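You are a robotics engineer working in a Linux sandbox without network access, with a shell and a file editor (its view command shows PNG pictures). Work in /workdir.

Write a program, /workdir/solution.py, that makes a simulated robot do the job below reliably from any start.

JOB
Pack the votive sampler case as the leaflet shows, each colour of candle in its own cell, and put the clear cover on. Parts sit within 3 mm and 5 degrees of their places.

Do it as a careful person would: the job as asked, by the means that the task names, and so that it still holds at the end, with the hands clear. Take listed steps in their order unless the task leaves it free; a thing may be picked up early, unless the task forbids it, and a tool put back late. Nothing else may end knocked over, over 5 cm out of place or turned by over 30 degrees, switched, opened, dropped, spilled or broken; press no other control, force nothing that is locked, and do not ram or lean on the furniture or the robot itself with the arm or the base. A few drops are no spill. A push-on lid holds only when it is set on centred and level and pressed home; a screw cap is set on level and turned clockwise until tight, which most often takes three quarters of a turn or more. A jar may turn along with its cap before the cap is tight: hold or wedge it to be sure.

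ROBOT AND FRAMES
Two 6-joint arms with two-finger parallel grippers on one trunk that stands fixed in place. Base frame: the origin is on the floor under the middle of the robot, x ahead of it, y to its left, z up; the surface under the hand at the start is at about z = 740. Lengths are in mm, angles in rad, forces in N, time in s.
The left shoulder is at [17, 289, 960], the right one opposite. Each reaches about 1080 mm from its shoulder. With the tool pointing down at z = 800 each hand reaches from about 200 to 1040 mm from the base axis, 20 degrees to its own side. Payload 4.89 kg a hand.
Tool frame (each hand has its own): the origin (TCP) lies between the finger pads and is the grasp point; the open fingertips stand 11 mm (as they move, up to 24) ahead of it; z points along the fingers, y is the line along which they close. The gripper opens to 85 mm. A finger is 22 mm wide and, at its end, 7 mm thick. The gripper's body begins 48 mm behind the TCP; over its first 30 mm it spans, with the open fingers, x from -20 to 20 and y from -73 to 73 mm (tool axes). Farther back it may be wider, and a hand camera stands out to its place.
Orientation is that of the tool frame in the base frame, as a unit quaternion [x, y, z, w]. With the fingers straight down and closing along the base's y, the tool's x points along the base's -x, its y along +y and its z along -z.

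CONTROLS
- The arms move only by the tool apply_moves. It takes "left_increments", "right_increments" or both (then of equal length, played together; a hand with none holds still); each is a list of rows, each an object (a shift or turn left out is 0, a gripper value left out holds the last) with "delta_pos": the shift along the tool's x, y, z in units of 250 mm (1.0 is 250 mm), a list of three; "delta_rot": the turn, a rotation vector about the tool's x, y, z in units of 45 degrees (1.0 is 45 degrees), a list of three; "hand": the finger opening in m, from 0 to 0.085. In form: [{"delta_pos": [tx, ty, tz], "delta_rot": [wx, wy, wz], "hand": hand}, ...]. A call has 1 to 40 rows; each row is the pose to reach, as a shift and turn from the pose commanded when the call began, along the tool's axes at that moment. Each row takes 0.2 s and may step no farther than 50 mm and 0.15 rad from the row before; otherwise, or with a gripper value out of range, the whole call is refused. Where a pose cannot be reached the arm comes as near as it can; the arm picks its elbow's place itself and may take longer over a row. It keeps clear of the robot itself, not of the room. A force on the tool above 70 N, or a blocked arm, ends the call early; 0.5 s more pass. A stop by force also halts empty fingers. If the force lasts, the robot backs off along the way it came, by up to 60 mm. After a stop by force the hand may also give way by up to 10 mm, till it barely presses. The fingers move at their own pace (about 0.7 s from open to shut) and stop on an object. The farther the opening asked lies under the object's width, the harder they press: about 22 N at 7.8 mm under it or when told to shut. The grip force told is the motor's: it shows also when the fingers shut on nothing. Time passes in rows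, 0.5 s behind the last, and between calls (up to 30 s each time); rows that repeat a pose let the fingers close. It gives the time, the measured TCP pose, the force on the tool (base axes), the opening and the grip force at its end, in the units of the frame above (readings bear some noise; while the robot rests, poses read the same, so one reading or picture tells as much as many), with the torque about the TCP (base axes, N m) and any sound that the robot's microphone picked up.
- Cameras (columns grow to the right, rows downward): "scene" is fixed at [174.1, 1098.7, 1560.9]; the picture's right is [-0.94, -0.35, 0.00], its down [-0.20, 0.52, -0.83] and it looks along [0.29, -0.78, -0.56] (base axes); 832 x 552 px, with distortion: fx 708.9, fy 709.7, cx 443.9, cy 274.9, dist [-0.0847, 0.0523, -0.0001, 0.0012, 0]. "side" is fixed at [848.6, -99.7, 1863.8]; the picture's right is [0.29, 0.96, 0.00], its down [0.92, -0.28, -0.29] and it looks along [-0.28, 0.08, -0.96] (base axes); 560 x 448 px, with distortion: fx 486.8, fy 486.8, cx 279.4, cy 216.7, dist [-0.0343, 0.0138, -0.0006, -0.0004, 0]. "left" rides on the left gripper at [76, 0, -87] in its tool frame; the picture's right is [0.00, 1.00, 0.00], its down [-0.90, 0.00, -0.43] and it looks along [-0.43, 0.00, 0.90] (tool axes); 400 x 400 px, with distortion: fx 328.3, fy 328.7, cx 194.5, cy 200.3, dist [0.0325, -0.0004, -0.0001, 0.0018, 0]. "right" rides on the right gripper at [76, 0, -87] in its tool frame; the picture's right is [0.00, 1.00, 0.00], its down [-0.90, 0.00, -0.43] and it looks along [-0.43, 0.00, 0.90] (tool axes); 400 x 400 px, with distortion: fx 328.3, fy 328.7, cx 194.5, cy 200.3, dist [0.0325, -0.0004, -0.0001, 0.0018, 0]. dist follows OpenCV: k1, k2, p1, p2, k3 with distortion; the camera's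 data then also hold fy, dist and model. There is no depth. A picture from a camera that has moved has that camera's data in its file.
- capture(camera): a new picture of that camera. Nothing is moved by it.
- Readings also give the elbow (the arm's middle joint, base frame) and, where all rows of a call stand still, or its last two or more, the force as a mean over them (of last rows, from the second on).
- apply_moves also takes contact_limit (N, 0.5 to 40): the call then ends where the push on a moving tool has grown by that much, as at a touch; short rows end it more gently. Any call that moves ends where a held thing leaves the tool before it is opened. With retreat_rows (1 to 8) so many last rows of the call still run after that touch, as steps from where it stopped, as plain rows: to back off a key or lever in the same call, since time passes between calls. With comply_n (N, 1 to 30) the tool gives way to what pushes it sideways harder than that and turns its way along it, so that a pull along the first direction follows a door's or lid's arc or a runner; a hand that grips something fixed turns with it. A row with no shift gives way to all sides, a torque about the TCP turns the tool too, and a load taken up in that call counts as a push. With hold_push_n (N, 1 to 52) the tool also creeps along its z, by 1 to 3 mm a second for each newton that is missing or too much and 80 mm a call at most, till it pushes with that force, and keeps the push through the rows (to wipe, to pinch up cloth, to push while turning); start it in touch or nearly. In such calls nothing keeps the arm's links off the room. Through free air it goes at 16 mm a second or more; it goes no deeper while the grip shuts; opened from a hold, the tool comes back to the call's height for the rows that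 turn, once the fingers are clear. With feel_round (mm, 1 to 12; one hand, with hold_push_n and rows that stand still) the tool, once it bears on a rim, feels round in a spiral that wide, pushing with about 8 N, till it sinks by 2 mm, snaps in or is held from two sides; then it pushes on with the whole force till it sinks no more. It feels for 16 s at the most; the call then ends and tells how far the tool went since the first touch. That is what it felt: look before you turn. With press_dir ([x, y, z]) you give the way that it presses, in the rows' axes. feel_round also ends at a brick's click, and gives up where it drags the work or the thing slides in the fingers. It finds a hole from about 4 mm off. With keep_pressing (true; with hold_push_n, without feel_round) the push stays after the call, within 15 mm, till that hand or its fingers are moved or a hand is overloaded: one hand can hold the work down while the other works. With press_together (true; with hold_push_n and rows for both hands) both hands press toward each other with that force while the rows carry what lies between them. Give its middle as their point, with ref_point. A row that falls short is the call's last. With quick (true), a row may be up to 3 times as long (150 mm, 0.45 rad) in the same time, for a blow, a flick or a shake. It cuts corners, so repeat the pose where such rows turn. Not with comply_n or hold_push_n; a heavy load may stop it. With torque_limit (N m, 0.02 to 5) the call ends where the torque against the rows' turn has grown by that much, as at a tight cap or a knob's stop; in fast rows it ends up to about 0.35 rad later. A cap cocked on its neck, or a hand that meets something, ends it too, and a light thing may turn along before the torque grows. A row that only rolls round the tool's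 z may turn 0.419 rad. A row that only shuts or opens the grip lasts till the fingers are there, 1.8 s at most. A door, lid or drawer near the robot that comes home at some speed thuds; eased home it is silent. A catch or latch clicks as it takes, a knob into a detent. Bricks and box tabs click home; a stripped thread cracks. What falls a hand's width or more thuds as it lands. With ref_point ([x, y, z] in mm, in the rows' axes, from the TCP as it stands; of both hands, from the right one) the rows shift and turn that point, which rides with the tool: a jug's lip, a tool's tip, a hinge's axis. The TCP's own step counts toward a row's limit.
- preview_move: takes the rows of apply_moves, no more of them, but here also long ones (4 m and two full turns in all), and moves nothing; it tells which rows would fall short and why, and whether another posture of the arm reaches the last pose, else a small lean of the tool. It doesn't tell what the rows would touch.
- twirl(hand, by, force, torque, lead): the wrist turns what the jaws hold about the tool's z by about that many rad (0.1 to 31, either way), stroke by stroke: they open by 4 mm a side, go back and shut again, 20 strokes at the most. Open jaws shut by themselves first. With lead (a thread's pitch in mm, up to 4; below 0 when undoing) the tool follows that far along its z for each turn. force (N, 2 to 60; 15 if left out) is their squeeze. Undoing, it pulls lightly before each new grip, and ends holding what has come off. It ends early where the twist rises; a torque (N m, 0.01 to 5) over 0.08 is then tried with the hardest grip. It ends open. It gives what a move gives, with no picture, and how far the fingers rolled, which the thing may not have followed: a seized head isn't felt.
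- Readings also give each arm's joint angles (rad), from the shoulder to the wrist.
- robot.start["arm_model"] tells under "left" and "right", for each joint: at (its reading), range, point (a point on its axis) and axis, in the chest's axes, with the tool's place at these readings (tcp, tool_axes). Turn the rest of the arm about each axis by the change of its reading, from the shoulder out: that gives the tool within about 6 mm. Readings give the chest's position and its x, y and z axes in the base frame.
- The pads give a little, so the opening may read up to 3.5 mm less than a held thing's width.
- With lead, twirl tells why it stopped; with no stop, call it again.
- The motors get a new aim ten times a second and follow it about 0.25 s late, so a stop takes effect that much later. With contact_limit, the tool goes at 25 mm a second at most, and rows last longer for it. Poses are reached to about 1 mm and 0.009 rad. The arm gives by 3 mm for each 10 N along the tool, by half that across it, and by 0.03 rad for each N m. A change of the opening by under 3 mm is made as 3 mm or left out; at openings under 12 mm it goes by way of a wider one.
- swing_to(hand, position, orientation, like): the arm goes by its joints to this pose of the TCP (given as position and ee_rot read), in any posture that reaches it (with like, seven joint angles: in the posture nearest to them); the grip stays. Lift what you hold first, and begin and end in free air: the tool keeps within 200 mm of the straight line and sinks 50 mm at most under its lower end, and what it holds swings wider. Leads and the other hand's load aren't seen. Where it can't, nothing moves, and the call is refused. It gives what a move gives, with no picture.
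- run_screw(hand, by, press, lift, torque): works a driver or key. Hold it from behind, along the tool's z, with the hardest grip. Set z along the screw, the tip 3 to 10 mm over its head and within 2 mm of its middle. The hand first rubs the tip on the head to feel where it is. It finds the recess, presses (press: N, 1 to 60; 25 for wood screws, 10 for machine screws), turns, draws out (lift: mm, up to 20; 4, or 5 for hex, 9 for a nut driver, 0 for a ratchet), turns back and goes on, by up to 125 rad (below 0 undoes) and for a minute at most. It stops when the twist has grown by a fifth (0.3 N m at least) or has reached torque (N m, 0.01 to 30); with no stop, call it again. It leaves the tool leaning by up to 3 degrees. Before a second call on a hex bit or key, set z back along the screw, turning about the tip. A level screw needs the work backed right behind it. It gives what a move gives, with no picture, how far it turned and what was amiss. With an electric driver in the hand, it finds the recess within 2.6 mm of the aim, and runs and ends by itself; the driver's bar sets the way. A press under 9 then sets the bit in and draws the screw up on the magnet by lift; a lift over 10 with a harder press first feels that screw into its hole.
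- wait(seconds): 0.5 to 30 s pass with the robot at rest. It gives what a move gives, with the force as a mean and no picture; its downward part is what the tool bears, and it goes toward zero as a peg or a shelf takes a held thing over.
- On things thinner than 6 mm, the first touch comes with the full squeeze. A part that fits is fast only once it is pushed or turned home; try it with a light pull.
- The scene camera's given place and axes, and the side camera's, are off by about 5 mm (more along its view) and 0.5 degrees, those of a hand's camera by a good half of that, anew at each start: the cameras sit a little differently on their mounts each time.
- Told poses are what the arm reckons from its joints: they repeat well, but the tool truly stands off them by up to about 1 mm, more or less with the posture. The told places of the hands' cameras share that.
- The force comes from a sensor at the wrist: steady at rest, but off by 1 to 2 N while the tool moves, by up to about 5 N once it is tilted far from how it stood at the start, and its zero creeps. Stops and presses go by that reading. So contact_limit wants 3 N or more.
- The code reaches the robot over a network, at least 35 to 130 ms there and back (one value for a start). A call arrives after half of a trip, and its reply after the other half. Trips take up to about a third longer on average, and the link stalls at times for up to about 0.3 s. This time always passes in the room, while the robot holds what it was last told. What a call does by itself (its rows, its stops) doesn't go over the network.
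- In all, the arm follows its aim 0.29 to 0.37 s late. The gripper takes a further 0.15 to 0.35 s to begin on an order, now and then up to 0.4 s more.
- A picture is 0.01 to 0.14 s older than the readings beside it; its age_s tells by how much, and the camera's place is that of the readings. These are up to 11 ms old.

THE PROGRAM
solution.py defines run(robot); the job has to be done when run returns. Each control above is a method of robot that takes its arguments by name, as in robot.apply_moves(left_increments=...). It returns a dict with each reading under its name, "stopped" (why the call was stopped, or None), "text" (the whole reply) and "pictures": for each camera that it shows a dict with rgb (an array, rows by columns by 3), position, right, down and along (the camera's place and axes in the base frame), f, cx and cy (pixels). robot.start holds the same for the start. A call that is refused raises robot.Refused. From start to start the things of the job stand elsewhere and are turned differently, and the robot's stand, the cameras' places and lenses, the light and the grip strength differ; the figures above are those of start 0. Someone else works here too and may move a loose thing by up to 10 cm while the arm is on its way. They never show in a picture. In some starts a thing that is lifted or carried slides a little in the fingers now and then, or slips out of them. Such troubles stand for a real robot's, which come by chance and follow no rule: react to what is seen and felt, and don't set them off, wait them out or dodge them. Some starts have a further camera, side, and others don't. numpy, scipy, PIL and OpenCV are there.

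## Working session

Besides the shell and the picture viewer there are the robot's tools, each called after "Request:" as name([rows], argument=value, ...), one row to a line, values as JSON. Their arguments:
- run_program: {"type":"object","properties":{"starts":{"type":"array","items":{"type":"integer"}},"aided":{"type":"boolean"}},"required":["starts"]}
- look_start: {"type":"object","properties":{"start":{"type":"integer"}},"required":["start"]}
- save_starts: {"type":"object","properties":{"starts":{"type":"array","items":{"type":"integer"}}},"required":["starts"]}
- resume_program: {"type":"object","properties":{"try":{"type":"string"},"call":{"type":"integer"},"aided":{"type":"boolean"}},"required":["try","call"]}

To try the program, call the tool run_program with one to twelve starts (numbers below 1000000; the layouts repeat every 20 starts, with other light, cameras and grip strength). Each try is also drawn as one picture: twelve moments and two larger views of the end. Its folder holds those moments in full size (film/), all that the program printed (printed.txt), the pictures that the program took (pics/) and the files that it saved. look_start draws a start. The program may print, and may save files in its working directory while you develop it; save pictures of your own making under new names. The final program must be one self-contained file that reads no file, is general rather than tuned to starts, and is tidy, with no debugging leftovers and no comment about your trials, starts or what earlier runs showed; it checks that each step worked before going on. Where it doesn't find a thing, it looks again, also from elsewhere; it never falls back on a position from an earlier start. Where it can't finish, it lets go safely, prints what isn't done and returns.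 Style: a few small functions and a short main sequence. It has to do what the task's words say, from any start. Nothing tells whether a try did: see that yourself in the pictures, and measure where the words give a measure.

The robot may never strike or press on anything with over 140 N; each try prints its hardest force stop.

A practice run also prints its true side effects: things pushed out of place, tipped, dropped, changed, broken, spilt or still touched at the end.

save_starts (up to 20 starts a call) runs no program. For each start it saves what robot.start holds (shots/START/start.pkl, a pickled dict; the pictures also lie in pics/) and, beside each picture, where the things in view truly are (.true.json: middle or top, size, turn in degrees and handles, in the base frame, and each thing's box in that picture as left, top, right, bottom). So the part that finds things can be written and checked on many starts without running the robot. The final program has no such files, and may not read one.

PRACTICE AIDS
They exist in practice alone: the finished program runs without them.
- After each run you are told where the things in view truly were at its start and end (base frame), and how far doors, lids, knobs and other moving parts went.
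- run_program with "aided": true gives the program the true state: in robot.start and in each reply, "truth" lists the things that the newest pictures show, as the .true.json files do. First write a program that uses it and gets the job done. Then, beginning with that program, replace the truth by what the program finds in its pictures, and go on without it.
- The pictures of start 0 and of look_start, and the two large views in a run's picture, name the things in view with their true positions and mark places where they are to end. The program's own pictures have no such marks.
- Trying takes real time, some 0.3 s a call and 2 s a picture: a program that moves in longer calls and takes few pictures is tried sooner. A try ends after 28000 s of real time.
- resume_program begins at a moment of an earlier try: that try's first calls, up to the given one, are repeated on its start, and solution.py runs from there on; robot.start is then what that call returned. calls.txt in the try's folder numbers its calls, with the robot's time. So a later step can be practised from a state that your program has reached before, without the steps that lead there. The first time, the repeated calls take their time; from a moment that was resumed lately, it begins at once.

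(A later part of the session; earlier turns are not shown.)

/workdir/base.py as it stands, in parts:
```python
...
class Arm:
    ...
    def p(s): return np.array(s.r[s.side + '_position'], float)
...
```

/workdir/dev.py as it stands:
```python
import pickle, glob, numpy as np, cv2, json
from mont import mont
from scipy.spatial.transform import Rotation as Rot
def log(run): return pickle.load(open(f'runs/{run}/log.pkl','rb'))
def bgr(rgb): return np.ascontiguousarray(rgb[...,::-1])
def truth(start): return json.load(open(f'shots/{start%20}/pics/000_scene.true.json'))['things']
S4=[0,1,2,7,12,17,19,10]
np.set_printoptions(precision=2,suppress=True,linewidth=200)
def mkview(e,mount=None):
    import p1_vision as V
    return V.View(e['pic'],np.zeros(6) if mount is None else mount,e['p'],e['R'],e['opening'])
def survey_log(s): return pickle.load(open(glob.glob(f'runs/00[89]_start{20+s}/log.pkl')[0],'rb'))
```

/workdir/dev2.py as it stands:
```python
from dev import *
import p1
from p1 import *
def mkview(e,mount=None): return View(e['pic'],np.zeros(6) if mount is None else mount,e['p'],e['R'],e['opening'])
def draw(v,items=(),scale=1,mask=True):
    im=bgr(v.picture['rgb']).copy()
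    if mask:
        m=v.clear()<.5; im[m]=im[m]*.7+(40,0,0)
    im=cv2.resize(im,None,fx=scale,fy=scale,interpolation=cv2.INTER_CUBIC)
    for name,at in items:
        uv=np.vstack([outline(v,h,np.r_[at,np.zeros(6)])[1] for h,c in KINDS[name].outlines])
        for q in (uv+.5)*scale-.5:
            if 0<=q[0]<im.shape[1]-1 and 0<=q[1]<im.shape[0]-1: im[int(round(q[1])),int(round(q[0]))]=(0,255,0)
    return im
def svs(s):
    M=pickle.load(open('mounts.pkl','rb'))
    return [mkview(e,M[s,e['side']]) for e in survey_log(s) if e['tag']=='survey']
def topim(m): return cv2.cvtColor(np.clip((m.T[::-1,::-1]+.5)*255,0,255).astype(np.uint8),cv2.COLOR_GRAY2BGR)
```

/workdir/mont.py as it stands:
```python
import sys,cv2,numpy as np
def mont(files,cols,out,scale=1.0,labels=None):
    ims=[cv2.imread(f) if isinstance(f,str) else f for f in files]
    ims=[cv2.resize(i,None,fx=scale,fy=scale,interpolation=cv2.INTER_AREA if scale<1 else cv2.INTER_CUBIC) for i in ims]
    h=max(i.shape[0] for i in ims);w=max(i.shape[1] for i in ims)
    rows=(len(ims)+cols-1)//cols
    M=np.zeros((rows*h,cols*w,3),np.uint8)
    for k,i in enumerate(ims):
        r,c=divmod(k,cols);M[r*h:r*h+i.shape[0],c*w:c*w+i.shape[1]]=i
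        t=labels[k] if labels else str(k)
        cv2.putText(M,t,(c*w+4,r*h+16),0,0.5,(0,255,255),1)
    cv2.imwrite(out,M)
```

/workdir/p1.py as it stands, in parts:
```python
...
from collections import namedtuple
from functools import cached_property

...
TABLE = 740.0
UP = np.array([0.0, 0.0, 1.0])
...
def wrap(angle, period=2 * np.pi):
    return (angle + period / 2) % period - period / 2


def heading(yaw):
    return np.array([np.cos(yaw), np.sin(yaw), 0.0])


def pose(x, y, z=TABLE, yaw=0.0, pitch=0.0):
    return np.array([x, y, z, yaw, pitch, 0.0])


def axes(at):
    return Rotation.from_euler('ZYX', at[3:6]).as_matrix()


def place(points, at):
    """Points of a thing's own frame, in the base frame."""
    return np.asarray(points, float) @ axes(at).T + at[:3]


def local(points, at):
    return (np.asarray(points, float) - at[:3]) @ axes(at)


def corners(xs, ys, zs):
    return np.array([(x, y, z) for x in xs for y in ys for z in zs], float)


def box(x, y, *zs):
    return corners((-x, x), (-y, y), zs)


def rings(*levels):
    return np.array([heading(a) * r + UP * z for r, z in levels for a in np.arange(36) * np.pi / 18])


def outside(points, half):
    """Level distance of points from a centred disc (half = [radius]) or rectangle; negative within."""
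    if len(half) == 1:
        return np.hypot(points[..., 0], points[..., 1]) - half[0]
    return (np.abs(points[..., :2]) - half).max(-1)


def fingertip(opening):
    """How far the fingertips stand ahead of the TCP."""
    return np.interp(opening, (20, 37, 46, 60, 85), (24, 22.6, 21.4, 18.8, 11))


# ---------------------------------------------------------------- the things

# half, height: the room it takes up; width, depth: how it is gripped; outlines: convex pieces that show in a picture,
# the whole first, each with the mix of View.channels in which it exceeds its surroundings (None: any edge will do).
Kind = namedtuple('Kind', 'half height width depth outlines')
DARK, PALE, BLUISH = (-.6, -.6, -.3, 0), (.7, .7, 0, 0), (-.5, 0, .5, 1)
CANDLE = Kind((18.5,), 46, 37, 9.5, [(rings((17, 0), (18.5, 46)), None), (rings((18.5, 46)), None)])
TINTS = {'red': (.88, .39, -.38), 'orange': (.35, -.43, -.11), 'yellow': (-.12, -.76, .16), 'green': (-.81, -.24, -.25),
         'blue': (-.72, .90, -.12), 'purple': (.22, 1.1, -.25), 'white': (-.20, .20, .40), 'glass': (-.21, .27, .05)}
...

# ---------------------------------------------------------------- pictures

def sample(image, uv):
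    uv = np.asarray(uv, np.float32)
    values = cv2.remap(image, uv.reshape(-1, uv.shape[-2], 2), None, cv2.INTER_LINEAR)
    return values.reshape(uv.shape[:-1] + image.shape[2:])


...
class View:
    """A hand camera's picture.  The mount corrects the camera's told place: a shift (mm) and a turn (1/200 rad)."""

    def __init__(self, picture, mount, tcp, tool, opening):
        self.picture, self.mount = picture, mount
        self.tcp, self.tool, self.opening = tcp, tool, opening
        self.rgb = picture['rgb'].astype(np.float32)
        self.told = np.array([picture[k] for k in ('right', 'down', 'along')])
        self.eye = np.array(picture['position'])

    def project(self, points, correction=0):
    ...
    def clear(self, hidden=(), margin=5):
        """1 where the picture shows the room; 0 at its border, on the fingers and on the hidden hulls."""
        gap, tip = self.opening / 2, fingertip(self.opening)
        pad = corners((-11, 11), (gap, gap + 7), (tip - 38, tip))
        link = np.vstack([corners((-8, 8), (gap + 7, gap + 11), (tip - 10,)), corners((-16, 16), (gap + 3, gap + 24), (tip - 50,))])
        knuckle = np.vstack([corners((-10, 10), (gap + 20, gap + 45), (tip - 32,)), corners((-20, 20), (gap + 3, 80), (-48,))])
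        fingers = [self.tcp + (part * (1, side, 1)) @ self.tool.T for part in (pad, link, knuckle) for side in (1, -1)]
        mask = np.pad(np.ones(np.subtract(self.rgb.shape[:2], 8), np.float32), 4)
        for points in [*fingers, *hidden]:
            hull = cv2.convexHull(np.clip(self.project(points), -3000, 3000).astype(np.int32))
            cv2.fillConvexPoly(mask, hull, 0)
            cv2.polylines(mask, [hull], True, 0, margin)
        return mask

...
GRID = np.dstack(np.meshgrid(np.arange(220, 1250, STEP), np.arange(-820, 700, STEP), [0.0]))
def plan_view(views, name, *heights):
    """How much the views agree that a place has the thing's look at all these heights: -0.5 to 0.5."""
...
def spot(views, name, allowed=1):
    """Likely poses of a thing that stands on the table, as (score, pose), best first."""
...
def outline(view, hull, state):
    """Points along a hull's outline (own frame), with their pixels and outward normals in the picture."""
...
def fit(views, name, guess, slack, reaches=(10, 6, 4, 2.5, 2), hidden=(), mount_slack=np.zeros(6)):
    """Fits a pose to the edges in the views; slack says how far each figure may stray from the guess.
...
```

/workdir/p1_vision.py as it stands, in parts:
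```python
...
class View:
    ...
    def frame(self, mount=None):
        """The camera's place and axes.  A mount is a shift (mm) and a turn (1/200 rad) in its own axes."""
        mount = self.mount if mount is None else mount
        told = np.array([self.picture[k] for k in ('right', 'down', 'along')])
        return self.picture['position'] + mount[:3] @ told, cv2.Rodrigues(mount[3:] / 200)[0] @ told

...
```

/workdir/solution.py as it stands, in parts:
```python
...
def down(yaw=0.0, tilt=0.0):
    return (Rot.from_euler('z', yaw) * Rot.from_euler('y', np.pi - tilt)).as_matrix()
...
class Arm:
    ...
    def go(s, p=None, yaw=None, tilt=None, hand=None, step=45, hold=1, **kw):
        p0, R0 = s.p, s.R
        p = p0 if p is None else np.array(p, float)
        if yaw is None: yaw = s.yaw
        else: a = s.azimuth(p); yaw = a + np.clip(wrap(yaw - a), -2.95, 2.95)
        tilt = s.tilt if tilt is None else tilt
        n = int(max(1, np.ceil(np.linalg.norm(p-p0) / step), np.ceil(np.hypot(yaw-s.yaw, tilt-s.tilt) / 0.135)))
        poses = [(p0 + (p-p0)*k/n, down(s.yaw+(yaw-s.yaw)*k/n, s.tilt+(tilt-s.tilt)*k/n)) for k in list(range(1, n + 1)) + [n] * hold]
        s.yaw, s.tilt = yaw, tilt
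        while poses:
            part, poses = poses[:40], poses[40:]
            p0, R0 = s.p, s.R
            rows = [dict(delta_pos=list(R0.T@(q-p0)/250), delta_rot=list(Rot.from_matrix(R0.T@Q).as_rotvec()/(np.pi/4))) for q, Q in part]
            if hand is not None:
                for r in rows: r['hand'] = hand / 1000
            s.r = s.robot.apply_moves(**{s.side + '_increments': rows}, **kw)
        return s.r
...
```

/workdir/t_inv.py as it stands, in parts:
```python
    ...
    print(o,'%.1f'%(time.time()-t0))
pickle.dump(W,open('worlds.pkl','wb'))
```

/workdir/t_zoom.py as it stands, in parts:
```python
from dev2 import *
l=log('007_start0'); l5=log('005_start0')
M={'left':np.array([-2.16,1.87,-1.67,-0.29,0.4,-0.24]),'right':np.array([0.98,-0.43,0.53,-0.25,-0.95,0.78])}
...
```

View /workdir/v/a.png

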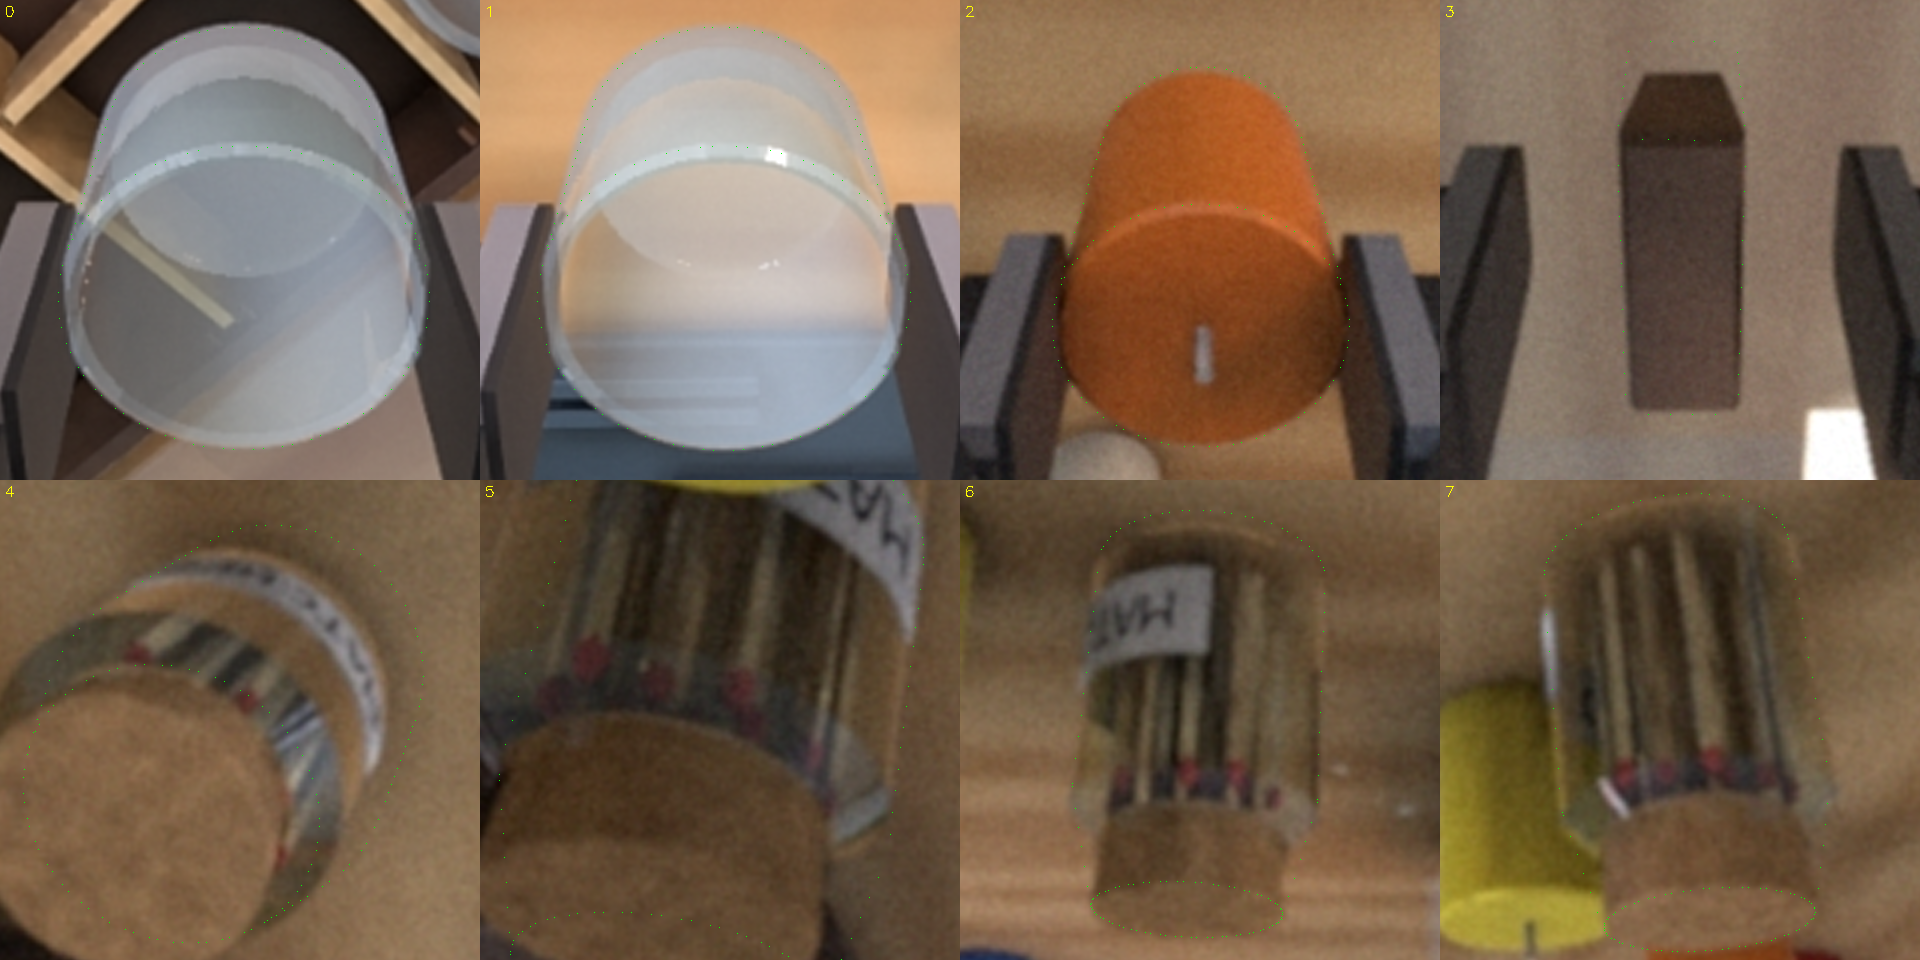

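```bash
cd /workdir && cat > t_shape.py <<'EOF'
from dev2 import *
from scipy.optimize import minimize
l=log('007_start0'); l5=log('005_start0')
M={'left':np.array([-2.16,1.87,-1.67,-0.29,0.4,-0.24]),'right':np.array([0.98,-0.43,0.53,-0.25,-0.95,0.78])}
A=np.arange(120)*np.pi/60
def grad(v):
    g=cv2.GaussianBlur(v.rgb,(0,0),.9)
    return np.dstack([cv2.Sobel(g,cv2.CV_32F,1,0)/8,cv2.Sobel(g,cv2.CV_32F,0,1)/8]),v.clear()
def ringscore(v,G,c,r,z):
    P=c+np.c_[np.cos(A)*r,np.sin(A)*r,np.full(120,z)]
    uv=v.project(P); t=np.roll(uv,-1,0)-np.roll(uv,1,0); n=t[:,::-1]*(1,-1); n/=np.linalg.norm(n,axis=1)[:,None]
    g=np.c_[sample(np.ascontiguousarray(G[0][...,:3]),uv),sample(np.ascontiguousarray(G[0][...,3:]),uv)]
    e=np.linalg.norm(g[:,:3]*n[:,:1]+g[:,3:]*n[:,1:],axis=1)
    return (np.minimum(e,6)*sample(G[1],uv)).mean()
def scan(items,rs,zs):
    return np.array([[np.mean([ringscore(v,G,c,r,z) for v,G,c in items]) for r in rs] for z in zs])
ims=[]
def report(name,items,rs,zs):
    S=scan(items,rs,zs); pk=(S==ndimage.maximum_filter(S,5))
    o=sorted([(round(float(S[i,j]),2),float(rs[j]),float(zs[i])) for i,j in zip(*np.nonzero(pk))])[::-1][:8]
    print(name,o)
    ims.append(cv2.applyColorMap(cv2.resize(((S-S.min())/np.ptp(S)*255).astype(np.uint8)[::-1],None,fx=6,fy=5,interpolation=0),cv2.COLORMAP_JET))
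vs=[mkview(e,M[e['side']]) for e in l5[9:13]]; Gs=[grad(v) for v in vs]
best=None
for x in(519,521,523):
  for y in(-201,-203):
    r=minimize(lambda p:-np.mean([ringscore(v,G,np.r_[p[:2],740],p[2],p[3]) for v,G in zip(vs,Gs)]),[x,y,15.5,64],method='Powell',bounds=[(x-3,x+3),(y-3,y+3),(14,17),(61,67)])
    if best is None or r.fun<best.fun: best=r
print(best.x,best.fun)
report('jar',[(v,G,np.r_[best.x[:2],740]) for v,G in zip(vs,Gs)],np.arange(11,24,.5),np.arange(-2,70,.5))
for nm,name in (('glass','glass'),('candle','orange')):
    it=[]
    for e in l:
        if e['tag'] in(nm+' over',nm+' grip'):
            v=mkview(e,M[e['side']]); it.append((v,grad(v),np.r_[e['p'][:2],740]))
    report(nm,it,np.arange(13,26,.5),np.arange(-4,52,.5))
mont(ims,3,'v/a.png')
EOF
OMP_NUM_THREADS=1 python3 t_shape.py
```

```text
[ 521.31 -202.18   15.83   63.9 ] -4.480576588693238
jar [(4.42, 16.0, 63.5), (3.76, 11.0, 39.5), (3.74, 21.0, 26.5), (3.73, 15.5, -1.5), (3.67, 11.0, 11.0), (3.56, 11.0, 16.5), (3.55, 11.0, -2.0), (3.53, 11.0, 18.0)]
glass [(5.43, 22.0, -3.0), (5.0, 23.0, 40.0), (4.98, 19.5, 2.0), (4.88, 22.0, 42.0), (4.23, 17.5, 9.0), (4.21, 17.0, 7.0), (4.13, 24.5, 37.0), (4.13, 20.5, 5.0)]
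candle [(4.88, 18.5, 45.5), (3.99, 17.5, 4.0), (3.3, 19.0, -3.5), (3.23, 20.0, 4.0), (3.2, 21.5, 8.5), (2.78, 23.0, 34.0), (2.72, 17.5, 33.0), (2.71, 17.0, 34.5)]
```

View /workdir/v/a.png

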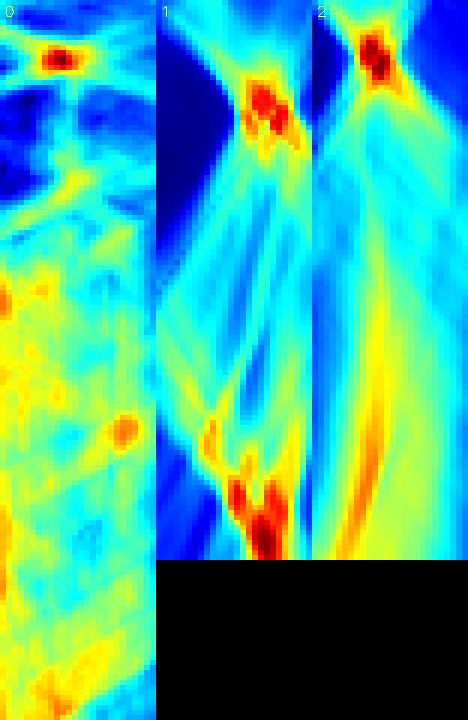

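```bash
cd /workdir && cp p1.py p1_old.py && sed -i 's/^import p1$/import p1_old as p1/; s/^from p1 import \*/from p1_old import */' dev2.py && python3 - <<'EOF'
s=open('p1.py').read()
s=s.replace('''def corners(xs''','''def absolute(at, frame):
    """A pose given in a frame, in the base frame."""
    return np.r_[place(at[:3], frame), Rotation.from_matrix(axes(frame) @ axes(at)).as_euler('ZYX')]


def relative(at, frame):
    return np.r_[local(at[:3], frame), Rotation.from_matrix(axes(frame).T @ axes(at)).as_euler('ZYX')]


def raised(at, height):
    return at + pose(0, 0, height)


def corners(xs''')
s=s.replace('''def pose(x, y, z=TABLE, yaw''','''def pose(x, y, z, yaw''')
s=s.replace('''def fingertip(opening):
    """How far the fingertips stand ahead of the TCP."""
    return np.interp(opening, (20, 37, 46, 60, 85), (24, 22.6, 21.4, 18.8, 11))
''','''def fingertip(opening):
    """How far the fingertips stand ahead of the TCP."""
    return np.interp(opening, (20, 37, 46, 60, 85), (24, 22.6, 21.4, 18.8, 11))


def fingers(opening):
    """Convex pieces of the fingers in the hand's frame: from the TCP, x away from the camera and z toward the wrist."""
    gap, tip = opening / 2, -fingertip(opening)
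    pad = corners((-11, 11), (gap, gap + 7), (tip, tip + 38))
    link = np.vstack([corners((-8, 8), (gap + 7, gap + 11), (tip + 10,)), corners((-16, 16), (gap + 3, gap + 24), (tip + 50,))])
    knuckle = np.vstack([corners((-10, 10), (gap + 20, gap + 42), (tip + 36,)), corners((-20, 20), (gap + 3, 78), (48,))])
    return [part * (1, side, 1) for part in (pad, link, knuckle) for side in (1, -1)]
''')
a=s.index("# half, height: the room"); b=s.index("# ---------------------------------------------------------------- pictures")
s=s[:a]+'''# half, height: the room it takes up.  width: between the fingers.  grip: where the fingertips go, along it and above
# its underside.  outlines: convex pieces that show in a picture, the whole first, each with the mix of View.channels
# in which it exceeds its surroundings (None: any edge will do).  presses: points on its top for pressing it home.
Kind = namedtuple('Kind', 'half height width grip outlines presses', defaults=[()])
DARK, PALE, BLUISH = (-.6, -.6, -.3, 0), (.7, .7, 0, 0), (-.5, 0, .5, 1)
CANDLE = Kind((18.5,), 46, 37, (0, 36.5), [(rings((16.7, 0), (18.5, 45.5)), None), (rings((18.5, 45.5)), None)])
TINTS = {'red': (.88, .39, -.38), 'orange': (.35, -.43, -.11), 'yellow': (-.12, -.76, .16), 'green': (-.81, -.24, -.25),
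         'blue': (-.72, .90, -.12), 'purple': (.22, 1.1, -.25), 'white': (-.20, .20, .40), 'glass': (-.21, .27, .05)}
KINDS = {
    **{colour: CANDLE for colour in TINTS},
    'glass': Kind((23,), 40, 46, (0, 30.5), [(rings((20.8, 0), (23, 40)), None), (rings((23, 40)), None)]),
    'jar': Kind((20.5,), 64, 41, (0, 33), [(rings((20.5, 0), (20.5, 47), (15.8, 64)), None), (rings((15.8, 64)), None),
                                           (rings((20.5, 47)), None)]),
    'long divider': Kind((116, 1.5), 28, 3, (-37, 13), [(box(116, 1.5, 0, 28), PALE)], (-88, 88)),
    'short divider': Kind((57, 1.5), 28, 3, (22, 13), [(box(57, 1.5, 0, 28), PALE)], (-30, 30)),
    'cover': Kind((127, 68), 93.5, 14, (0, 75), [(np.vstack([box(18, 5, 69), box(20, 7, 93.5)]), DARK),
                                                 (box(20, 7, 93.5), None)], (0,)),
    'case': Kind((126.5, 67.5), 34, 0, (), [(np.vstack([box(126.5, 67.5, 0, 5), box(121.5, 62.5, 34)]), BLUISH),
                                            (box(116.5, 57.5, 34), DARK)]),
    'rack': Kind((126, 52), 34, 0, (), [(box(126, 52, 0, 6), BLUISH)]),
}
RACK_SLOTS = {'long divider': [(0, 40), (0, -40)], 'short divider': [(0, 40), (0, -40), (66, 0), (-66, 0)]}

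# The leaflet's steps: each part with its seat in the case (x to the right, y to the back).
COLOURS = ('red', 'orange', 'yellow', 'green', 'blue', 'purple', 'white')
CELLS = [(x, y) for y in (29.5, -29.5) for x in (-88.5, -29.5, 29.5, 88.5)]
STEPS = [('long divider', pose(0, 0, 5)),
         *[('short divider', pose(x, 0, 5, np.pi / 2)) for x in (-59, 0, 59)],
         *[('glass', pose(*cell, 5)) for cell in CELLS[:7]],
         *[(colour, pose(*cell, 10)) for colour, cell in zip(COLOURS, CELLS)],
         ('jar', pose(*CELLS[7], 5)),
         ('cover', pose(0, 0, 5))]


'''+s[b:]
s=s.replace('''    def __init__(self, picture, mount, tcp, tool, opening):
        self.picture, self.mount = picture, mount
        self.tcp, self.tool, self.opening = tcp, tool, opening
''','''    def __init__(self, picture, mount, hand, opening):
        self.picture, self.mount = picture, mount
        self.fingers = [place(part, hand) for part in fingers(opening)]
''')
a=s.index("        gap, tip = self.opening / 2"); b=s.index("        mask = np.pad")
s=s[:a]+s[b:]
s=s.replace("for points in [*fingers, *hidden]","for points in [*self.fingers, *hidden]")
open('p1.py','w').write(s)
EOF
cat > p2.py <<'EOF'


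def measure(views, name, guess, slack, hidden=()):
    """The best fit from the guess and from places round it, as (pose, share of the outline on edges)."""
    best = guess, 0
    for shift in (0, *[1.3 * slack[0] * heading(k * np.pi / 3) for k in range(6)]):
        at, share, _ = fit(views, name, np.r_[guess[:3] + shift, guess[3:]], slack, hidden=hidden)
        best = max(best, (at, share), key=lambda found: found[1])
        if share > .75:
            break
    return best


def standing(name, slack=6):
    """The slack of a thing that stands on a known level."""
    return slack, slack, 0, .008 * slack * (len(KINDS[name].half) - 1), 0, 0


# ---------------------------------------------------------------- the arms

class Setback(Exception):
    """A step didn't go as planned; the job goes on after a new look at the table."""


class Arm:
    """One arm.  Its aims are poses of the hand's frame; with pitch and roll at 0 the fingers point down."""
    FLIP = np.diag([-1.0, 1.0, -1.0])

    def __init__(self, robot, name):
        self.robot, self.name, self.reading = robot, name, robot.start
        self.side = 1 if name == 'left' else -1
        self.shoulder = np.array([60, 420 * self.side, 960])
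        self.mount = np.zeros(6)
        self.load = None

    def read(self, what):
        return np.array(self.reading[f'{self.name}_{what}'])

    @property
    def tool(self):
        return Rotation.from_quat(self.read('ee_rot')).as_matrix()

    @property
    def at(self):
        return np.r_[self.read('position'), Rotation.from_matrix(self.tool @ self.FLIP).as_euler('ZYX')]

    def azimuth(self, aim):
        x, y, _ = place(242 * UP, aim) - self.shoulder
        return np.arctan2(y, x) + self.side * np.arcsin(min(1, 134 / np.hypot(x, y)))

    def posture(self, aim):
        """Whether the arm reaches the aim, and points round its wrist there."""
        ahead, _, back = axes(aim).T
        wrist, across = place(242 * UP, aim), heading(self.azimuth(aim) + np.pi / 2)
        out = np.cross(across, back) / np.linalg.norm(np.cross(across, back))
        joint = wrist - 100 * out + 134 * self.side * across
        roll = np.arctan2(ahead @ np.cross(back, out), ahead @ out)
        housing = [joint + 51 * self.side * across + 42 * k * out for k in (-1, 1)]
        reached = np.linalg.norm(joint - self.shoulder) < 812 and abs(roll) < 2.85
        return reached, np.vstack([wrist + box(45, 45, -45), housing])

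    def play(self, rows, **limits):
        self.reading = self.robot.apply_moves(**{f'{self.name}_increments': rows}, **limits)
        return self.reading['stopped']

    def move(self, *aims, **limits):
        """Goes through the aims, the wrist turning the way its joint allows.  Returns why it stopped early, if it did."""
        aims = np.array([self.at, *aims])
        aims[:, 3] = [self.azimuth(aim) + wrap(aim[3] - self.azimuth(aim)) for aim in aims]
        path = []
        for a, b in zip(aims, aims[1:]):
            count = 1 + int(max(np.linalg.norm((b - a)[:3]) / (8 if limits else 45), np.linalg.norm((b - a)[3:]) / .13))
            path += list(np.linspace(a, b, count + 1)[1:])
        path += path[-1:] * 2
        for first in range(0, len(path), 40):
            tcp, tool = self.at[:3], self.tool
            rows = [{'delta_pos': list((aim[:3] - tcp) @ tool / 250),
                     'delta_rot': list(Rotation.from_matrix(tool.T @ axes(aim) @ self.FLIP).as_rotvec() / (np.pi / 4))}
                    for aim in path[first:first + 40]]
            if stopped := self.play(rows, **limits):
                return stopped

    def go(self, *aims):
        """A move through free air, made good where it ends off its aim."""
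        stopped = self.move(*aims)
        if not stopped and np.linalg.norm((self.at - aims[-1])[:3]) > .7:
            stopped = self.move(aims[-1])
        if stopped:
            raise Setback(f'the {self.name} arm stopped: {stopped}')

    def feel(self, aim, force=5):
        """A slow move that ends at a touch.  Returns how far above the aim the hand is then."""
        self.move(aim, contact_limit=force)
        return self.at[2] - aim[2]

    def open(self, opening):
        self.play([{'hand': max(0, opening) / 1000}] * 3)

    def look(self):
        return View(self.robot.capture(camera=self.name)['pictures'][self.name], self.mount, self.at, self.read('opening'))


# ---------------------------------------------------------------- the room

class Thing:
    def __init__(self, name, at):
        self.name, self.kind, self.at = name, KINDS[name], at

    def gap(self, points):
        """How far the points are from the room that it takes up."""
        inside = local(points, self.at)
        return np.maximum(outside(inside, self.kind.half), inside[..., 2] - self.kind.height)

    def hull(self):
        return place(self.kind.outlines[0][0], self.at)


class Room:
    """The table top, the walls behind it and to its right, and the leaflet that leans back on its stand."""

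    def __init__(self, views):
        wood = plan_view(views, 'table', 0)
        labels, count = ndimage.label(ndimage.binary_opening(wood > .3, np.ones((9, 9))))
        if not count:
            raise Setback('the table is not to be seen')
        top = GRID[labels == np.bincount(labels[labels > 0]).argmax()]
        self.low, self.high = top.min(0), top.max(0)
        self.top = ((GRID >= self.low) & (GRID <= self.high)).all(2)
        paper = ndimage.uniform_filter(np.where(self.top, wood, 0), (141, 65))
        self.leaflet = GRID[np.unravel_index(paper.argmin(), paper.shape)] + (-98, 0, TABLE)

    def gap(self, points):
        x, y, z = np.moveaxis(points - self.leaflet, -1, 0)
        return np.min([np.max([.53 * z - .85 * x, np.abs(y) - 212, z - 270], 0),
                       self.high[0] + 8 - points[..., 0], points[..., 1] - self.low[1] + 8], 0)

    def free(self, things, margin):
        """Where on the table nothing is nearer than the margin."""
        return self.top & (np.min([other.gap(GRID + UP * TABLE) for other in (self, *things)], 0) > margin)

    def lane(self, arm, aim):
        """The place nearest to the aim where the hand can travel and turn with any load."""
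        out = np.array([min(aim[0], self.leaflet[0] - 110), max(aim[1], self.low[1] + 190)]) - arm.shoulder[:2]
        return np.r_[arm.shoulder[:2] + out * min(1, 860 / np.linalg.norm(out)), max(aim[2], 935), aim[3:]]


# ---------------------------------------------------------------- the job

HOVER = 75
CAMERA = corners((-100, -75, -50), (-22, 0, 22), (62,))
SURVEY = {'left': [(380, 470, 0), (650, 480, 0), (780, 260, 0), (520, 300, 0), (620, 90, 0), (360, 140, 0)],
          'right': [(380, -340, -.9), (650, -340, -.7), (780, -260, 0), (520, -280, 0), (620, -90, 0), (360, -140, 0)]}


class Packer:
    def __init__(self, robot):
        self.arms = [Arm(robot, 'left'), Arm(robot, 'right')]
        self.room = self.case = None
        self.things = []

    def park(self, arm):
        rest = pose(340, 370 * arm.side, 1060)
        if np.linalg.norm((arm.at - rest)[:3]) > 5:
            arm.go(*[self.room.lane(arm, arm.at)] if self.room else [], rest)

    def travel(self, arm, aim):
        self.park(next(other for other in self.arms if other is not arm))
        near = np.linalg.norm((arm.at - aim)[:2]) < 25 and abs(wrap(arm.at[3] - aim[3])) < .2
        arm.go(*[] if near else [self.room.lane(arm, arm.at), self.room.lane(arm, aim)], aim)

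    def tour(self, arm, aims):
        """Pictures from high above the table."""
        for other in self.arms:
            if other is not arm or arm.at[2] < 930:
                self.park(other)
        arm.open(85)
        views = []
        for aim in aims:
            arm.go(aim)
            views.append(arm.look())
        return views

    def calibrate(self, arm, views, case):
        """Corrects the camera's mount, so that views of the case from all sides agree."""
        aims = [pose(case[0] + x, case[1], z, arm.azimuth(case) + turn)
                for x, z, turn in ((0, 980, 0), (0, 935, 1.5), (40, 1020, -1.5), (0, 950, -2.8))]
        _, share, correction = fit(views + self.tour(arm, aims), 'case', case, standing('case', 10), (14, 8, 5, 3, 2, 2),
                                   mount_slack=(3, 3, 3, 1.2, 1.2, 1.2))
        if share < .6:
            raise Setback('the views of the case disagree')
        arm.mount += correction

    def find(self, views, name, count):
        """Adds the likeliest things of that name to the stock."""
        if name in RACK_SLOTS:
            rack = next(thing for thing in self.things if thing.name == 'rack')
            guesses = [(0, absolute(pose(x, y, 6), rack.at)) for x, y in RACK_SLOTS[name]]
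            guesses = [g for g in guesses if all(t.gap(g[1][:3]) > 12 for t in self.things if t is not rack)]
        else:
            guesses = spot(views, name, self.room.free(self.things, 10))[:count + 2]
        found = []
        for score, guess in guesses:
            nearest = sorted(views, key=lambda view: np.linalg.norm(view.eye + (100, 0, 0) - guess[:3]))[:4]
            at, share, _ = fit(nearest, name, guess, standing(name, 4), (5, 3, 2))
            found.append((score + share, at))
        if len(found) < count:
            raise Setback(f'the {name} is not to be seen')
        self.things += [Thing(name, at) for _, at in sorted(found, key=lambda f: -f[0])[:count]]

    def take_stock(self, names):
        """Looks over the whole table for the case and the things still to be packed."""
        tours = [self.tour(arm, [pose(x, y, 1080, yaw) for x, y, yaw in SURVEY[arm.name]]) for arm in self.arms]
        views = sum(tours, [])
        self.room, self.things = Room(views), []
        self.find(views, 'case', 1)
        case = self.things[0]
        for arm, own in list(zip(self.arms, tours))[::-1]:
            if not arm.mount.any():
                self.calibrate(arm, own, case.at)
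        front = self.case.at[3] if self.case else -np.pi / 2
        case.at[3] = front + wrap(case.at[3] - front, np.pi)
        self.case = case
        for name in ('rack', *RACK_SLOTS, 'cover', *COLOURS, 'glass', 'jar'):
            if count := ['rack', *names].count(name):
                self.find(views, name, count)

    def plan(self, arms, aims, thing, opening):
        """The best (arm, aim) of those that reach and keep clear, or None."""
        others = [t for t in self.things if t is not thing and t.gap(thing.at[:3]) > 0 and t.name not in RACK_SLOTS]
        hand, options = np.vstack([*fingers(opening)[:4], box(20, 73, 48), CAMERA]), []
        for arm, aim in product(arms, aims):
            reached, wrist = arm.posture(aim)
            if reached and arm.posture(raised(aim, HOVER))[0]:
                points = np.vstack([place(hand, aim), wrist])
                gap = min(other.gap(points).min() for other in (self.room, *others))
                cost = (60 * abs(aim[4]) - min(gap, 12) + abs(wrap(aim[3] - arm.azimuth(aim)))
                        + np.linalg.norm(aim[:3] - arm.shoulder) / 100)
                options += [(cost, arm, aim)] * bool(gap > 2)
        return min(options, key=lambda option: option[0])[1:] if options else None

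    def grasps(self, thing):
        """Hand poses for gripping it; a round thing may be taken from any side, also with the hand leaning."""
        kind = thing.kind
        turns, leans = (24, (0, .25, .45, .6)) if len(kind.half) == 1 else (2, (0,))
        for turn, lean in product(np.arange(turns) * 2 * np.pi / turns, leans):
            tips = absolute(pose(kind.grip[0], 0, kind.grip[1] - 10 * lean, 0, -lean), thing.at + pose(0, 0, 0, turn))
            yield absolute(pose(0, 0, fingertip(kind.width)), tips)

    def check(self, view, thing, slack=6, hidden=()):
        """Measures a standing thing anew.  Returns how far it was from where it was thought to be."""
        at, share = measure([view], thing.name, thing.at, standing(thing.name, slack), hidden)
        if share < .45:
            raise Setback(f'the {thing.name} is not where it was')
        shift, thing.at = np.linalg.norm((at - thing.at)[:2]), at
        return shift

    def pick(self, thing):
        """Grips the thing and lifts it.  Returns the arm that holds it."""
        kind = thing.kind
        choice = self.plan(self.arms, list(self.grasps(thing)), thing, kind.width + 20)
        if not choice:
            raise Setback(f'the {thing.name} is out of reach')
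        arm, aim = choice
        thing.at[3] = aim[3]
        grasp = relative(aim, thing.at)
        self.travel(arm, raised(aim, HOVER))
        arm.open(kind.width + 20)
        self.check(arm.look(), thing)
        arm.go(raised(absolute(grasp, thing.at), kind.height - kind.grip[1] + 16))
        if self.check(arm.look(), thing, 3) > 4:
            raise Setback(f'the {thing.name} has moved')
        aim = absolute(grasp, thing.at)
        arm.go(np.r_[aim[:2], arm.at[2], aim[3:]])
        if arm.feel(aim) > 2:
            raise Setback(f'the fingers met something over the {thing.name}')
        arm.open(kind.width - 10 if kind.width > 10 else 0)
        if not max(1, kind.width - 4) < arm.read('opening') < kind.width + 3:
            raise Setback(f'the fingers missed the {thing.name}')
        arm.load = thing, relative(thing.at, arm.at) * (1, 0, 1, 0, 1, 0)
        arm.go(raised(arm.at, HOVER))
        return arm

    def check_load(self, arm, view):
        """Measures how the load sits between the fingers, where it may have slid or swung."""
        thing, hold = arm.load
        guess = absolute(hold, arm.at)
        still = measure([view], thing.name, guess, (1.5, 1.5, 0, 0, 0, 0))
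        slid = measure([view], thing.name, guess, (4, 4, 6, 0, .1, 0))
        thing.at = slid[0] if slid[1] > max(still[1] + .15, .5) else still[0] if still[1] > .45 else guess
        arm.load = thing, relative(thing.at, arm.at) * (1, 1, 1, 0, 1, 0)

    def aim_for(self, arm, goal):
        """The hand's pose that brings its load to the goal."""
        return absolute(relative(np.zeros(6), arm.load[1]), goal)

    def release(self, arm):
        thing, hold = arm.load
        thing.at, arm.load = absolute(hold, arm.at), None
        arm.open(thing.kind.width + 9)
        arm.go(raised(arm.at, HOVER))

    def set_down(self, arm):
        """Stands the load on a free part of the table."""
        thing = arm.load[0]
        free = ndimage.binary_erosion(self.room.free([t for t in self.things if t is not thing], thing.kind.half[0] + 35),
                                      iterations=12)
        spots = GRID[::8, ::8][free[::8, ::8]]
        easy = (arm.at[:3] + arm.shoulder + (500, -200 * arm.side, 0)) / 2
        for x, y, _ in sorted(spots, key=lambda spot: np.linalg.norm((spot - easy)[:2])):
            thing.at = pose(x, y, TABLE)
            upright = self.plan([arm], list(self.grasps(thing)), thing, thing.kind.width + 20)
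            choice = self.plan([arm], [self.aim_for(arm, pose(x, y, TABLE, yaw)) for yaw in np.arange(-3, 3, .25)], thing, 60)
            if choice and upright and abs(upright[1][4]) < .1:
                self.travel(arm, raised(choice[1], HOVER))
                arm.feel(raised(choice[1], -5))
                self.release(arm)
                thing.at = pose(*thing.at[:2], TABLE, thing.at[3])
                return
        raise Setback(f'there is no room for the {thing.name}')

    def insert(self, arm, seat):
        """Lowers the load into its seat and lets go."""
        thing = arm.load[0]
        turns = np.pi / 4 * np.array((1, 3, 5, 7) if len(thing.kind.half) == 1 else (0, 4))
        seats = [seat + pose(0, 0, 0, turn) for turn in turns]
        seat = min(seats, key=lambda s: abs(wrap(s[3] + self.case.at[3] - arm.azimuth(self.case.at))))
        yaw = seat[3] + self.case.at[3]
        self.travel(arm, pose(*self.case.at[:2] - 40 * heading(yaw)[:2], 945, yaw))
        for attempt in range(4):
            view = arm.look()
            self.check_load(arm, view)
            self.check(view, self.case, hidden=[thing.hull()])
            self.travel(arm, raised(self.aim_for(arm, absolute(seat, self.case.at)), HOVER))
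            arm.feel(raised(self.aim_for(arm, absolute(seat, self.case.at)), 42))
            view = arm.look()
            self.check_load(arm, view)
            self.check(view, self.case, 1.5, hidden=[thing.hull()])
            aim = self.aim_for(arm, absolute(seat, self.case.at))
            arm.go(np.r_[aim[:2], arm.at[2], aim[3:]])
            short = arm.feel(raised(aim, -5)) - 5
            if short < (27 if thing.name in RACK_SLOTS else 8):
                return self.release(arm)
            arm.go(raised(aim, HOVER))
        raise Setback(f'the {thing.name} does not go in')

    def press_home(self, arm, thing, seat):
        """Presses on its top with shut fingers.  Returns whether it is as low as it should be."""
        goal = absolute(seat, self.case.at)
        tops = [np.r_[place((x, 0, thing.kind.height + fingertip(0)), goal), arm.at[3], 0, 0] for x in thing.kind.presses]
        heights = []
        arm.open(0)
        for top in tops:
            arm.go(raised(top, 40))
            heights.append(arm.feel(raised(top, -4), 12) - 4)
            arm.go(raised(top, 40))
        arm.open(thing.kind.width + 30)
        return np.abs(heights).max() < 2.5

    def seated(self, arm, thing, seat):
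        """Whether the thing that was let go sits in its seat."""
        above = arm.at
        home = not thing.kind.presses or self.press_home(arm, thing, seat)
        arm.go(above)
        view = arm.look()
        thing.at = pose(*thing.at[:2], TABLE + seat[2], thing.at[3])
        self.check(view, thing, 2)
        self.check(view, self.case, 1.5, hidden=[thing.hull()])
        return home and np.linalg.norm((relative(thing.at, self.case.at) - seat)[:2]) < 2.5

    def pack(self, name, seat):
        """Brings a thing of that name into its seat, taking it up again if need be."""
        thing = min((t for t in self.things if t.name == name), key=lambda t: np.linalg.norm((t.at - self.case.at)[:2]))
        for _ in range(4):
            arm = self.pick(thing)
            if abs(arm.load[1][4]) > .15:
                self.set_down(arm)
                continue
            self.insert(arm, seat)
            if self.seated(arm, thing, seat):
                return self.things.remove(thing)
        raise Setback(f'the {name} does not sit right')

    def recover(self):
        """Empties the hands and takes them clear."""
        for arm in self.arms:
            if arm.load and arm.read('opening') > arm.load[0].kind.width - 3:
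                self.set_down(arm)
            arm.load = None
            if arm.at[2] < 860:
                arm.open(min(85, arm.read('opening') + 10))
                arm.move(raised(arm.at, HOVER))
            self.park(arm)


def run(robot):
    packer, steps = Packer(robot), list(STEPS)
    for _ in range(10):
        try:
            packer.recover()
            if not steps:
                break
            packer.take_stock([name for name, _ in steps])
            while steps:
                packer.pack(*steps[0])
                steps.pop(0)
        except Setback as setback:
            print('Setback:', setback)
    print('Not packed: ' + ', '.join(name for name, _ in steps) if steps else 'The case is packed and covered.')
EOF
sed -i 's/^from functools import cached_property/from functools import cached_property\nfrom itertools import product/' p1.py
cat > tail.py <<'EOF'


# ======== development hooks
import pickle, time, traceback, functools
np.set_printoptions(precision=1, suppress=True, linewidth=200)
LOG, STATE = [], dict(t=0, call=0, ctx=[], truth=None)
def say(*a): print('%4.0f c%-3d' % (STATE['t'], STATE['call']), *a, flush=True)
def fmt(at): return '(%.1f %.1f %.1f | %.1f %.1f %.1f)' % (*at[:3], *np.degrees(at[3:6]))
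def trace(cls, name, show=None):
    f = getattr(cls, name)
    @functools.wraps(f)
    def g(self, *a, **k):
        STATE['ctx'].append(name)
        try: r = f(self, *a, **k)
        finally: STATE['ctx'].pop()
        if show: show(self, r, *a, **k)
        return r
    setattr(cls, name, g)
_play = Arm.play
def play(self, rows, **k):
    r = _play(self, rows, **k); STATE['t'] = self.reading['time_s']; STATE['call'] += 1
    snd = [l for l in self.reading['text'].split('\n') if 'sound' in l.lower() or 'heard' in l.lower()]
    if r and not k or snd or (r and 'contact' not in r and 'touch' not in r): say('!! STOP', STATE['ctx'], r, snd, fmt(self.at), self.read('opening'))
    return r
Arm.play = play
def look(self):
    r = self.robot.capture(camera=self.name); STATE['call'] += 1
    v = View(r['pictures'][self.name], self.mount, self.at, self.read('opening'))
    t = r.get('truth'); t = t['things'] if isinstance(t, dict) else t
    v.entry = dict(tag='/'.join(STATE['ctx']), side=self.name, pic=v.picture, hand=self.at, opening=self.read('opening'), mount=self.mount, truth=t, fits=[], n=len(LOG), call=STATE['call'], load=self.load and (self.load[0].name, self.load[1]))
    LOG.append(v.entry)
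    return v
Arm.look = look
TRUE = {'case': 'sampler case', 'glass': 'votive glass', **{c: 'votive candle' for c in COLOURS}}
def err(entry, name, at):
    ts = [t for t in entry['truth'] or [] if t['name'] == TRUE.get(name, name)]
    if not ts: return ''
    mid = place((0, 0, 27 if name in COLOURS else KINDS[name].height / 2), at)
    t = min(ts, key=lambda t: np.linalg.norm(mid - t['centre']))
    d = mid - t['centre']
    return ' err %s tilt %s' % (d @ axes(pose(0, 0, 0, entry['hand'][3])), t['tilt']) if np.linalg.norm(d) < 35 else ''
_measure = measure
def measure(views, name, guess, slack, hidden=()):
    at, q = _measure(views, name, guess, slack, hidden)
    e = views[0].entry; e['fits'].append(dict(name=name, guess=guess.copy(), at=at.copy(), q=q, slack=slack, hidden=hidden))
    say('   #%d %s %s q%.2f d%s%s' % (e['n'], name, fmt(at), q, np.r_[local(at[:3], guess), np.degrees(at[3:5] - guess[3:5])], err(e, name, at)))
    return at, q
trace(Arm, 'feel', lambda s, r, aim, force=5: say('   feel %.1f %s F%s' % (r, 'touch' if s.reading['stopped'] else '', s.read('force'))))
trace(Packer, 'take_stock', lambda s, r, *a: say('stock', s.room.low, s.room.high, s.room.leaflet, [a.mount for a in s.arms], ' '.join('%s%s' % (t.name, t.at[:2].round()) for t in s.things)))
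trace(Packer, 'pick', lambda s, r, t: say('picked', t.name, r.name, fmt(r.at), r.read('opening')))
for n in ('tour', 'calibrate', 'insert', 'recover', 'press_home'): trace(Packer, n)
trace(Packer, 'set_down', lambda s, r, a: say('set down', fmt(a.at)))
trace(Packer, 'seated', lambda s, r, a, t, seat: say('seated', t.name, r, (relative(t.at, s.case.at) - seat)[:2]))
trace(Packer, 'pack')
_run = run
def run(robot):
    try: _run(robot)
    except Exception: traceback.print_exc(); print(traceback.format_exc())
    finally: pickle.dump(LOG, open('log.pkl', 'wb')); say('END cpu %.0f' % time.process_time())
EOF
cat p1.py p2.py > prog.py; cat p1.py p2.py tail.py > solution.py
cat > dev3.py <<'EOF'
import pickle, glob, json
from mont import mont
from prog import *
import prog
np.set_printoptions(precision=2,suppress=True,linewidth=200)
def log(run): return pickle.load(open(glob.glob(f'runs/{run}*/log.pkl')[0],'rb'))
def bgr(rgb): return np.ascontiguousarray(rgb[...,::-1])
def mkview(e,mount=None):
    hand=e['hand'] if 'hand' in e else np.r_[e['p'],Rotation.from_matrix(e['R']@Arm.FLIP).as_euler('ZYX')]
    return View(e['pic'],e.get('mount',np.zeros(6)) if mount is None else mount,hand,e['opening'])
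def draw(v,items=(),scale=1,mask=False):
    im=bgr(v.picture['rgb']).copy()
    if mask:
        m=v.clear()<.5; im[m]=im[m]*.7+(40,0,0)
    im=cv2.resize(im,None,fx=scale,fy=scale,interpolation=cv2.INTER_CUBIC)
    for k,(name,at) in enumerate(items):
        uv=np.vstack([outline(v,h,np.r_[at,np.zeros(6)])[1] for h,c in KINDS[name].outlines])
        for q in (uv+.5)*scale-.5:
            if 0<=q[0]<im.shape[1]-1 and 0<=q[1]<im.shape[0]-1:
                i,j=int(round(q[1])),int(round(q[0])); im[i:i+1+(scale>1),j:j+1+(scale>1)]=[(0,255,0),(255,0,255),(0,255,255)][k%3]
    return im
def show(run,ns,cols=4,scale=1,out='v/a.png'):
    l=log(run); mont([draw(mkview(l[n]),[(f['name'],f['at']) for f in l[n]['fits']],scale) for n in ns],cols,out,labels=[str(n) for n in ns])
def svs(s):
    M=pickle.load(open('mounts.pkl','rb'))
    l=pickle.load(open(glob.glob(f'runs/00[89]_start{20+s}/log.pkl')[0],'rb'))
    return [mkview(e,M[s,e['side']]) for e in l if e['tag']=='survey']
class Fake:
    start={}
EOF
cat > t_plan.py <<'EOF'
from dev3 import *
import time,sys
W=pickle.load(open('worlds.pkl','rb')); OUT={}
for s in map(int,sys.argv[1:]):
    vs=svs(s); t0=time.time(); P=Packer(Fake); P.room=Room(vs); names=[n for n,_ in STEPS]
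    for name in ('case','rack', *RACK_SLOTS, 'cover', *COLOURS, 'glass', 'jar'):
        P.find(vs,name,['case','rack',*names].count(name))
    T=json.load(open(f'shots/{s}/pics/000_scene.true.json'))['things']
    e=[min(np.hypot(*(t.at[:2]-q['centre'][:2])) for t in P.things) for q in T]
    e2=[min(np.hypot(*(t.at[:2]-at[:2])) for t in P.things if t.name==n) for n,at in W[s]['things']]
    o='%d err %.1f vs old %.1f t %.1f:'%(s,max(e),max(e2),time.time()-t0); t0=time.time()
    P.case=P.things[0]
    for name in names:
        thing=min((t for t in P.things if t.name == name), key=lambda t: np.linalg.norm((t.at - P.case.at)[:2]))
        c=P.plan(P.arms,list(P.grasps(thing)),thing,thing.kind.width+20)
        if not c: o+=' %s NONE%s'%(name,thing.at[:2].round())
        elif abs(c[1][4])>.1: o+=' %s(%s %d,%d y%.1f l%.2f)'%(name,c[0].name[0],*c[1][:2],c[1][3],c[1][4])
        P.things.remove(thing)
    print(o,'%.1f'%(time.time()-t0),flush=True)
EOF
export OMP_NUM_THREADS=1; python3 t_plan.py 0 1 2 3 4 5 6 7 8 9 > /tmp/a.txt 2>&1 & python3 t_plan.py 10 11 12 13 14 15 16 17 18 19 > /tmp/b.txt 2>&1; wait; cat /tmp/a.txt /tmp/b.txt
```

```text
0 err 1.7 vs old 7.0 t 5.8: glass(l 962,235 y0.0 l-0.25) 1.1
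1 err 1.5 vs old 2.7 t 5.6: jar(r 827,-449 y-0.8 l-0.25) 1.2
2 err 1.3 vs old 4.9 t 5.3: yellow(r 675,-446 y-0.5 l-0.25) 1.0
3 err 1.2 vs old 3.9 t 4.5: red(r 643,-428 y-0.3 l-0.25) purple(r 505,-486 y-1.3 l-0.25) 0.9
4 err 1.6 vs old 6.4 t 4.3: orange(r 600,-489 y-1.6 l-0.25) 0.9
5 err 1.2 vs old 6.3 t 4.2: red(r 568,-524 y-1.3 l-0.45) purple(r 741,-424 y-0.3 l-0.25) 0.9
6 err 2.0 vs old 4.3 t 4.5: blue(r 754,-436 y-0.5 l-0.25) jar(r 770,-498 y-1.0 l-0.45) 1.0
7 err 2.1 vs old 4.5 t 4.6: long divider NONE[981. 341.] white(r 693,-437 y-0.5 l-0.25) cover NONE[871.  10.] 0.9
8 err 1.7 vs old 4.5 t 4.4: 1.0
9 err 1.4 vs old 632.1 t 4.7: glass(l 954,216 y0.0 l-0.25) green(r 772,-462 y-1.0 l-0.25) cover NONE[866.   7.] 0.9
10 err 1.2 vs old 4.0 t 5.7: green(r 527,-569 y-0.8 l-0.45) 1.1
11 err 1.8 vs old 6.2 t 5.4: red(r 527,-600 y-0.5 l-0.25) 1.2
12 err 0.9 vs old 3.6 t 5.2: purple(r 616,-494 y-0.3 l-0.25) 1.1
13 err 1.4 vs old 6.0 t 4.4: white(r 653,-593 y-1.0 l-0.25) 0.9
14 err 2.2 vs old 774.8 t 4.1: glass(l 985,212 y-0.8 l-0.25) white(r 715,-524 y-1.6 l-0.45) 0.8
15 err 1.8 vs old 3.5 t 4.1: white(r 513,-453 y-0.5 l-0.25) 0.9
16 err 2.5 vs old 6.4 t 4.3: glass(l 976,283 y0.0 l-0.25) 0.9
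17 err 3.3 vs old 654.7 t 4.3: glass(l 961,249 y0.0 l-0.25) white(r 671,-445 y-0.5 l-0.25) 0.8
18 err 2.8 vs old 747.5 t 4.5: glass(l 963,313 y0.0 l-0.25) red(r 805,-482 y-0.8 l-0.45) white(r 700,-494 y-1.0 l-0.45) 0.9
19 err 1.5 vs old 3.8 t 4.4: glass(l 1051,236 y-0.5 l-0.45) jar(r 694,-440 y-0.5 l-0.25) 0.8
```

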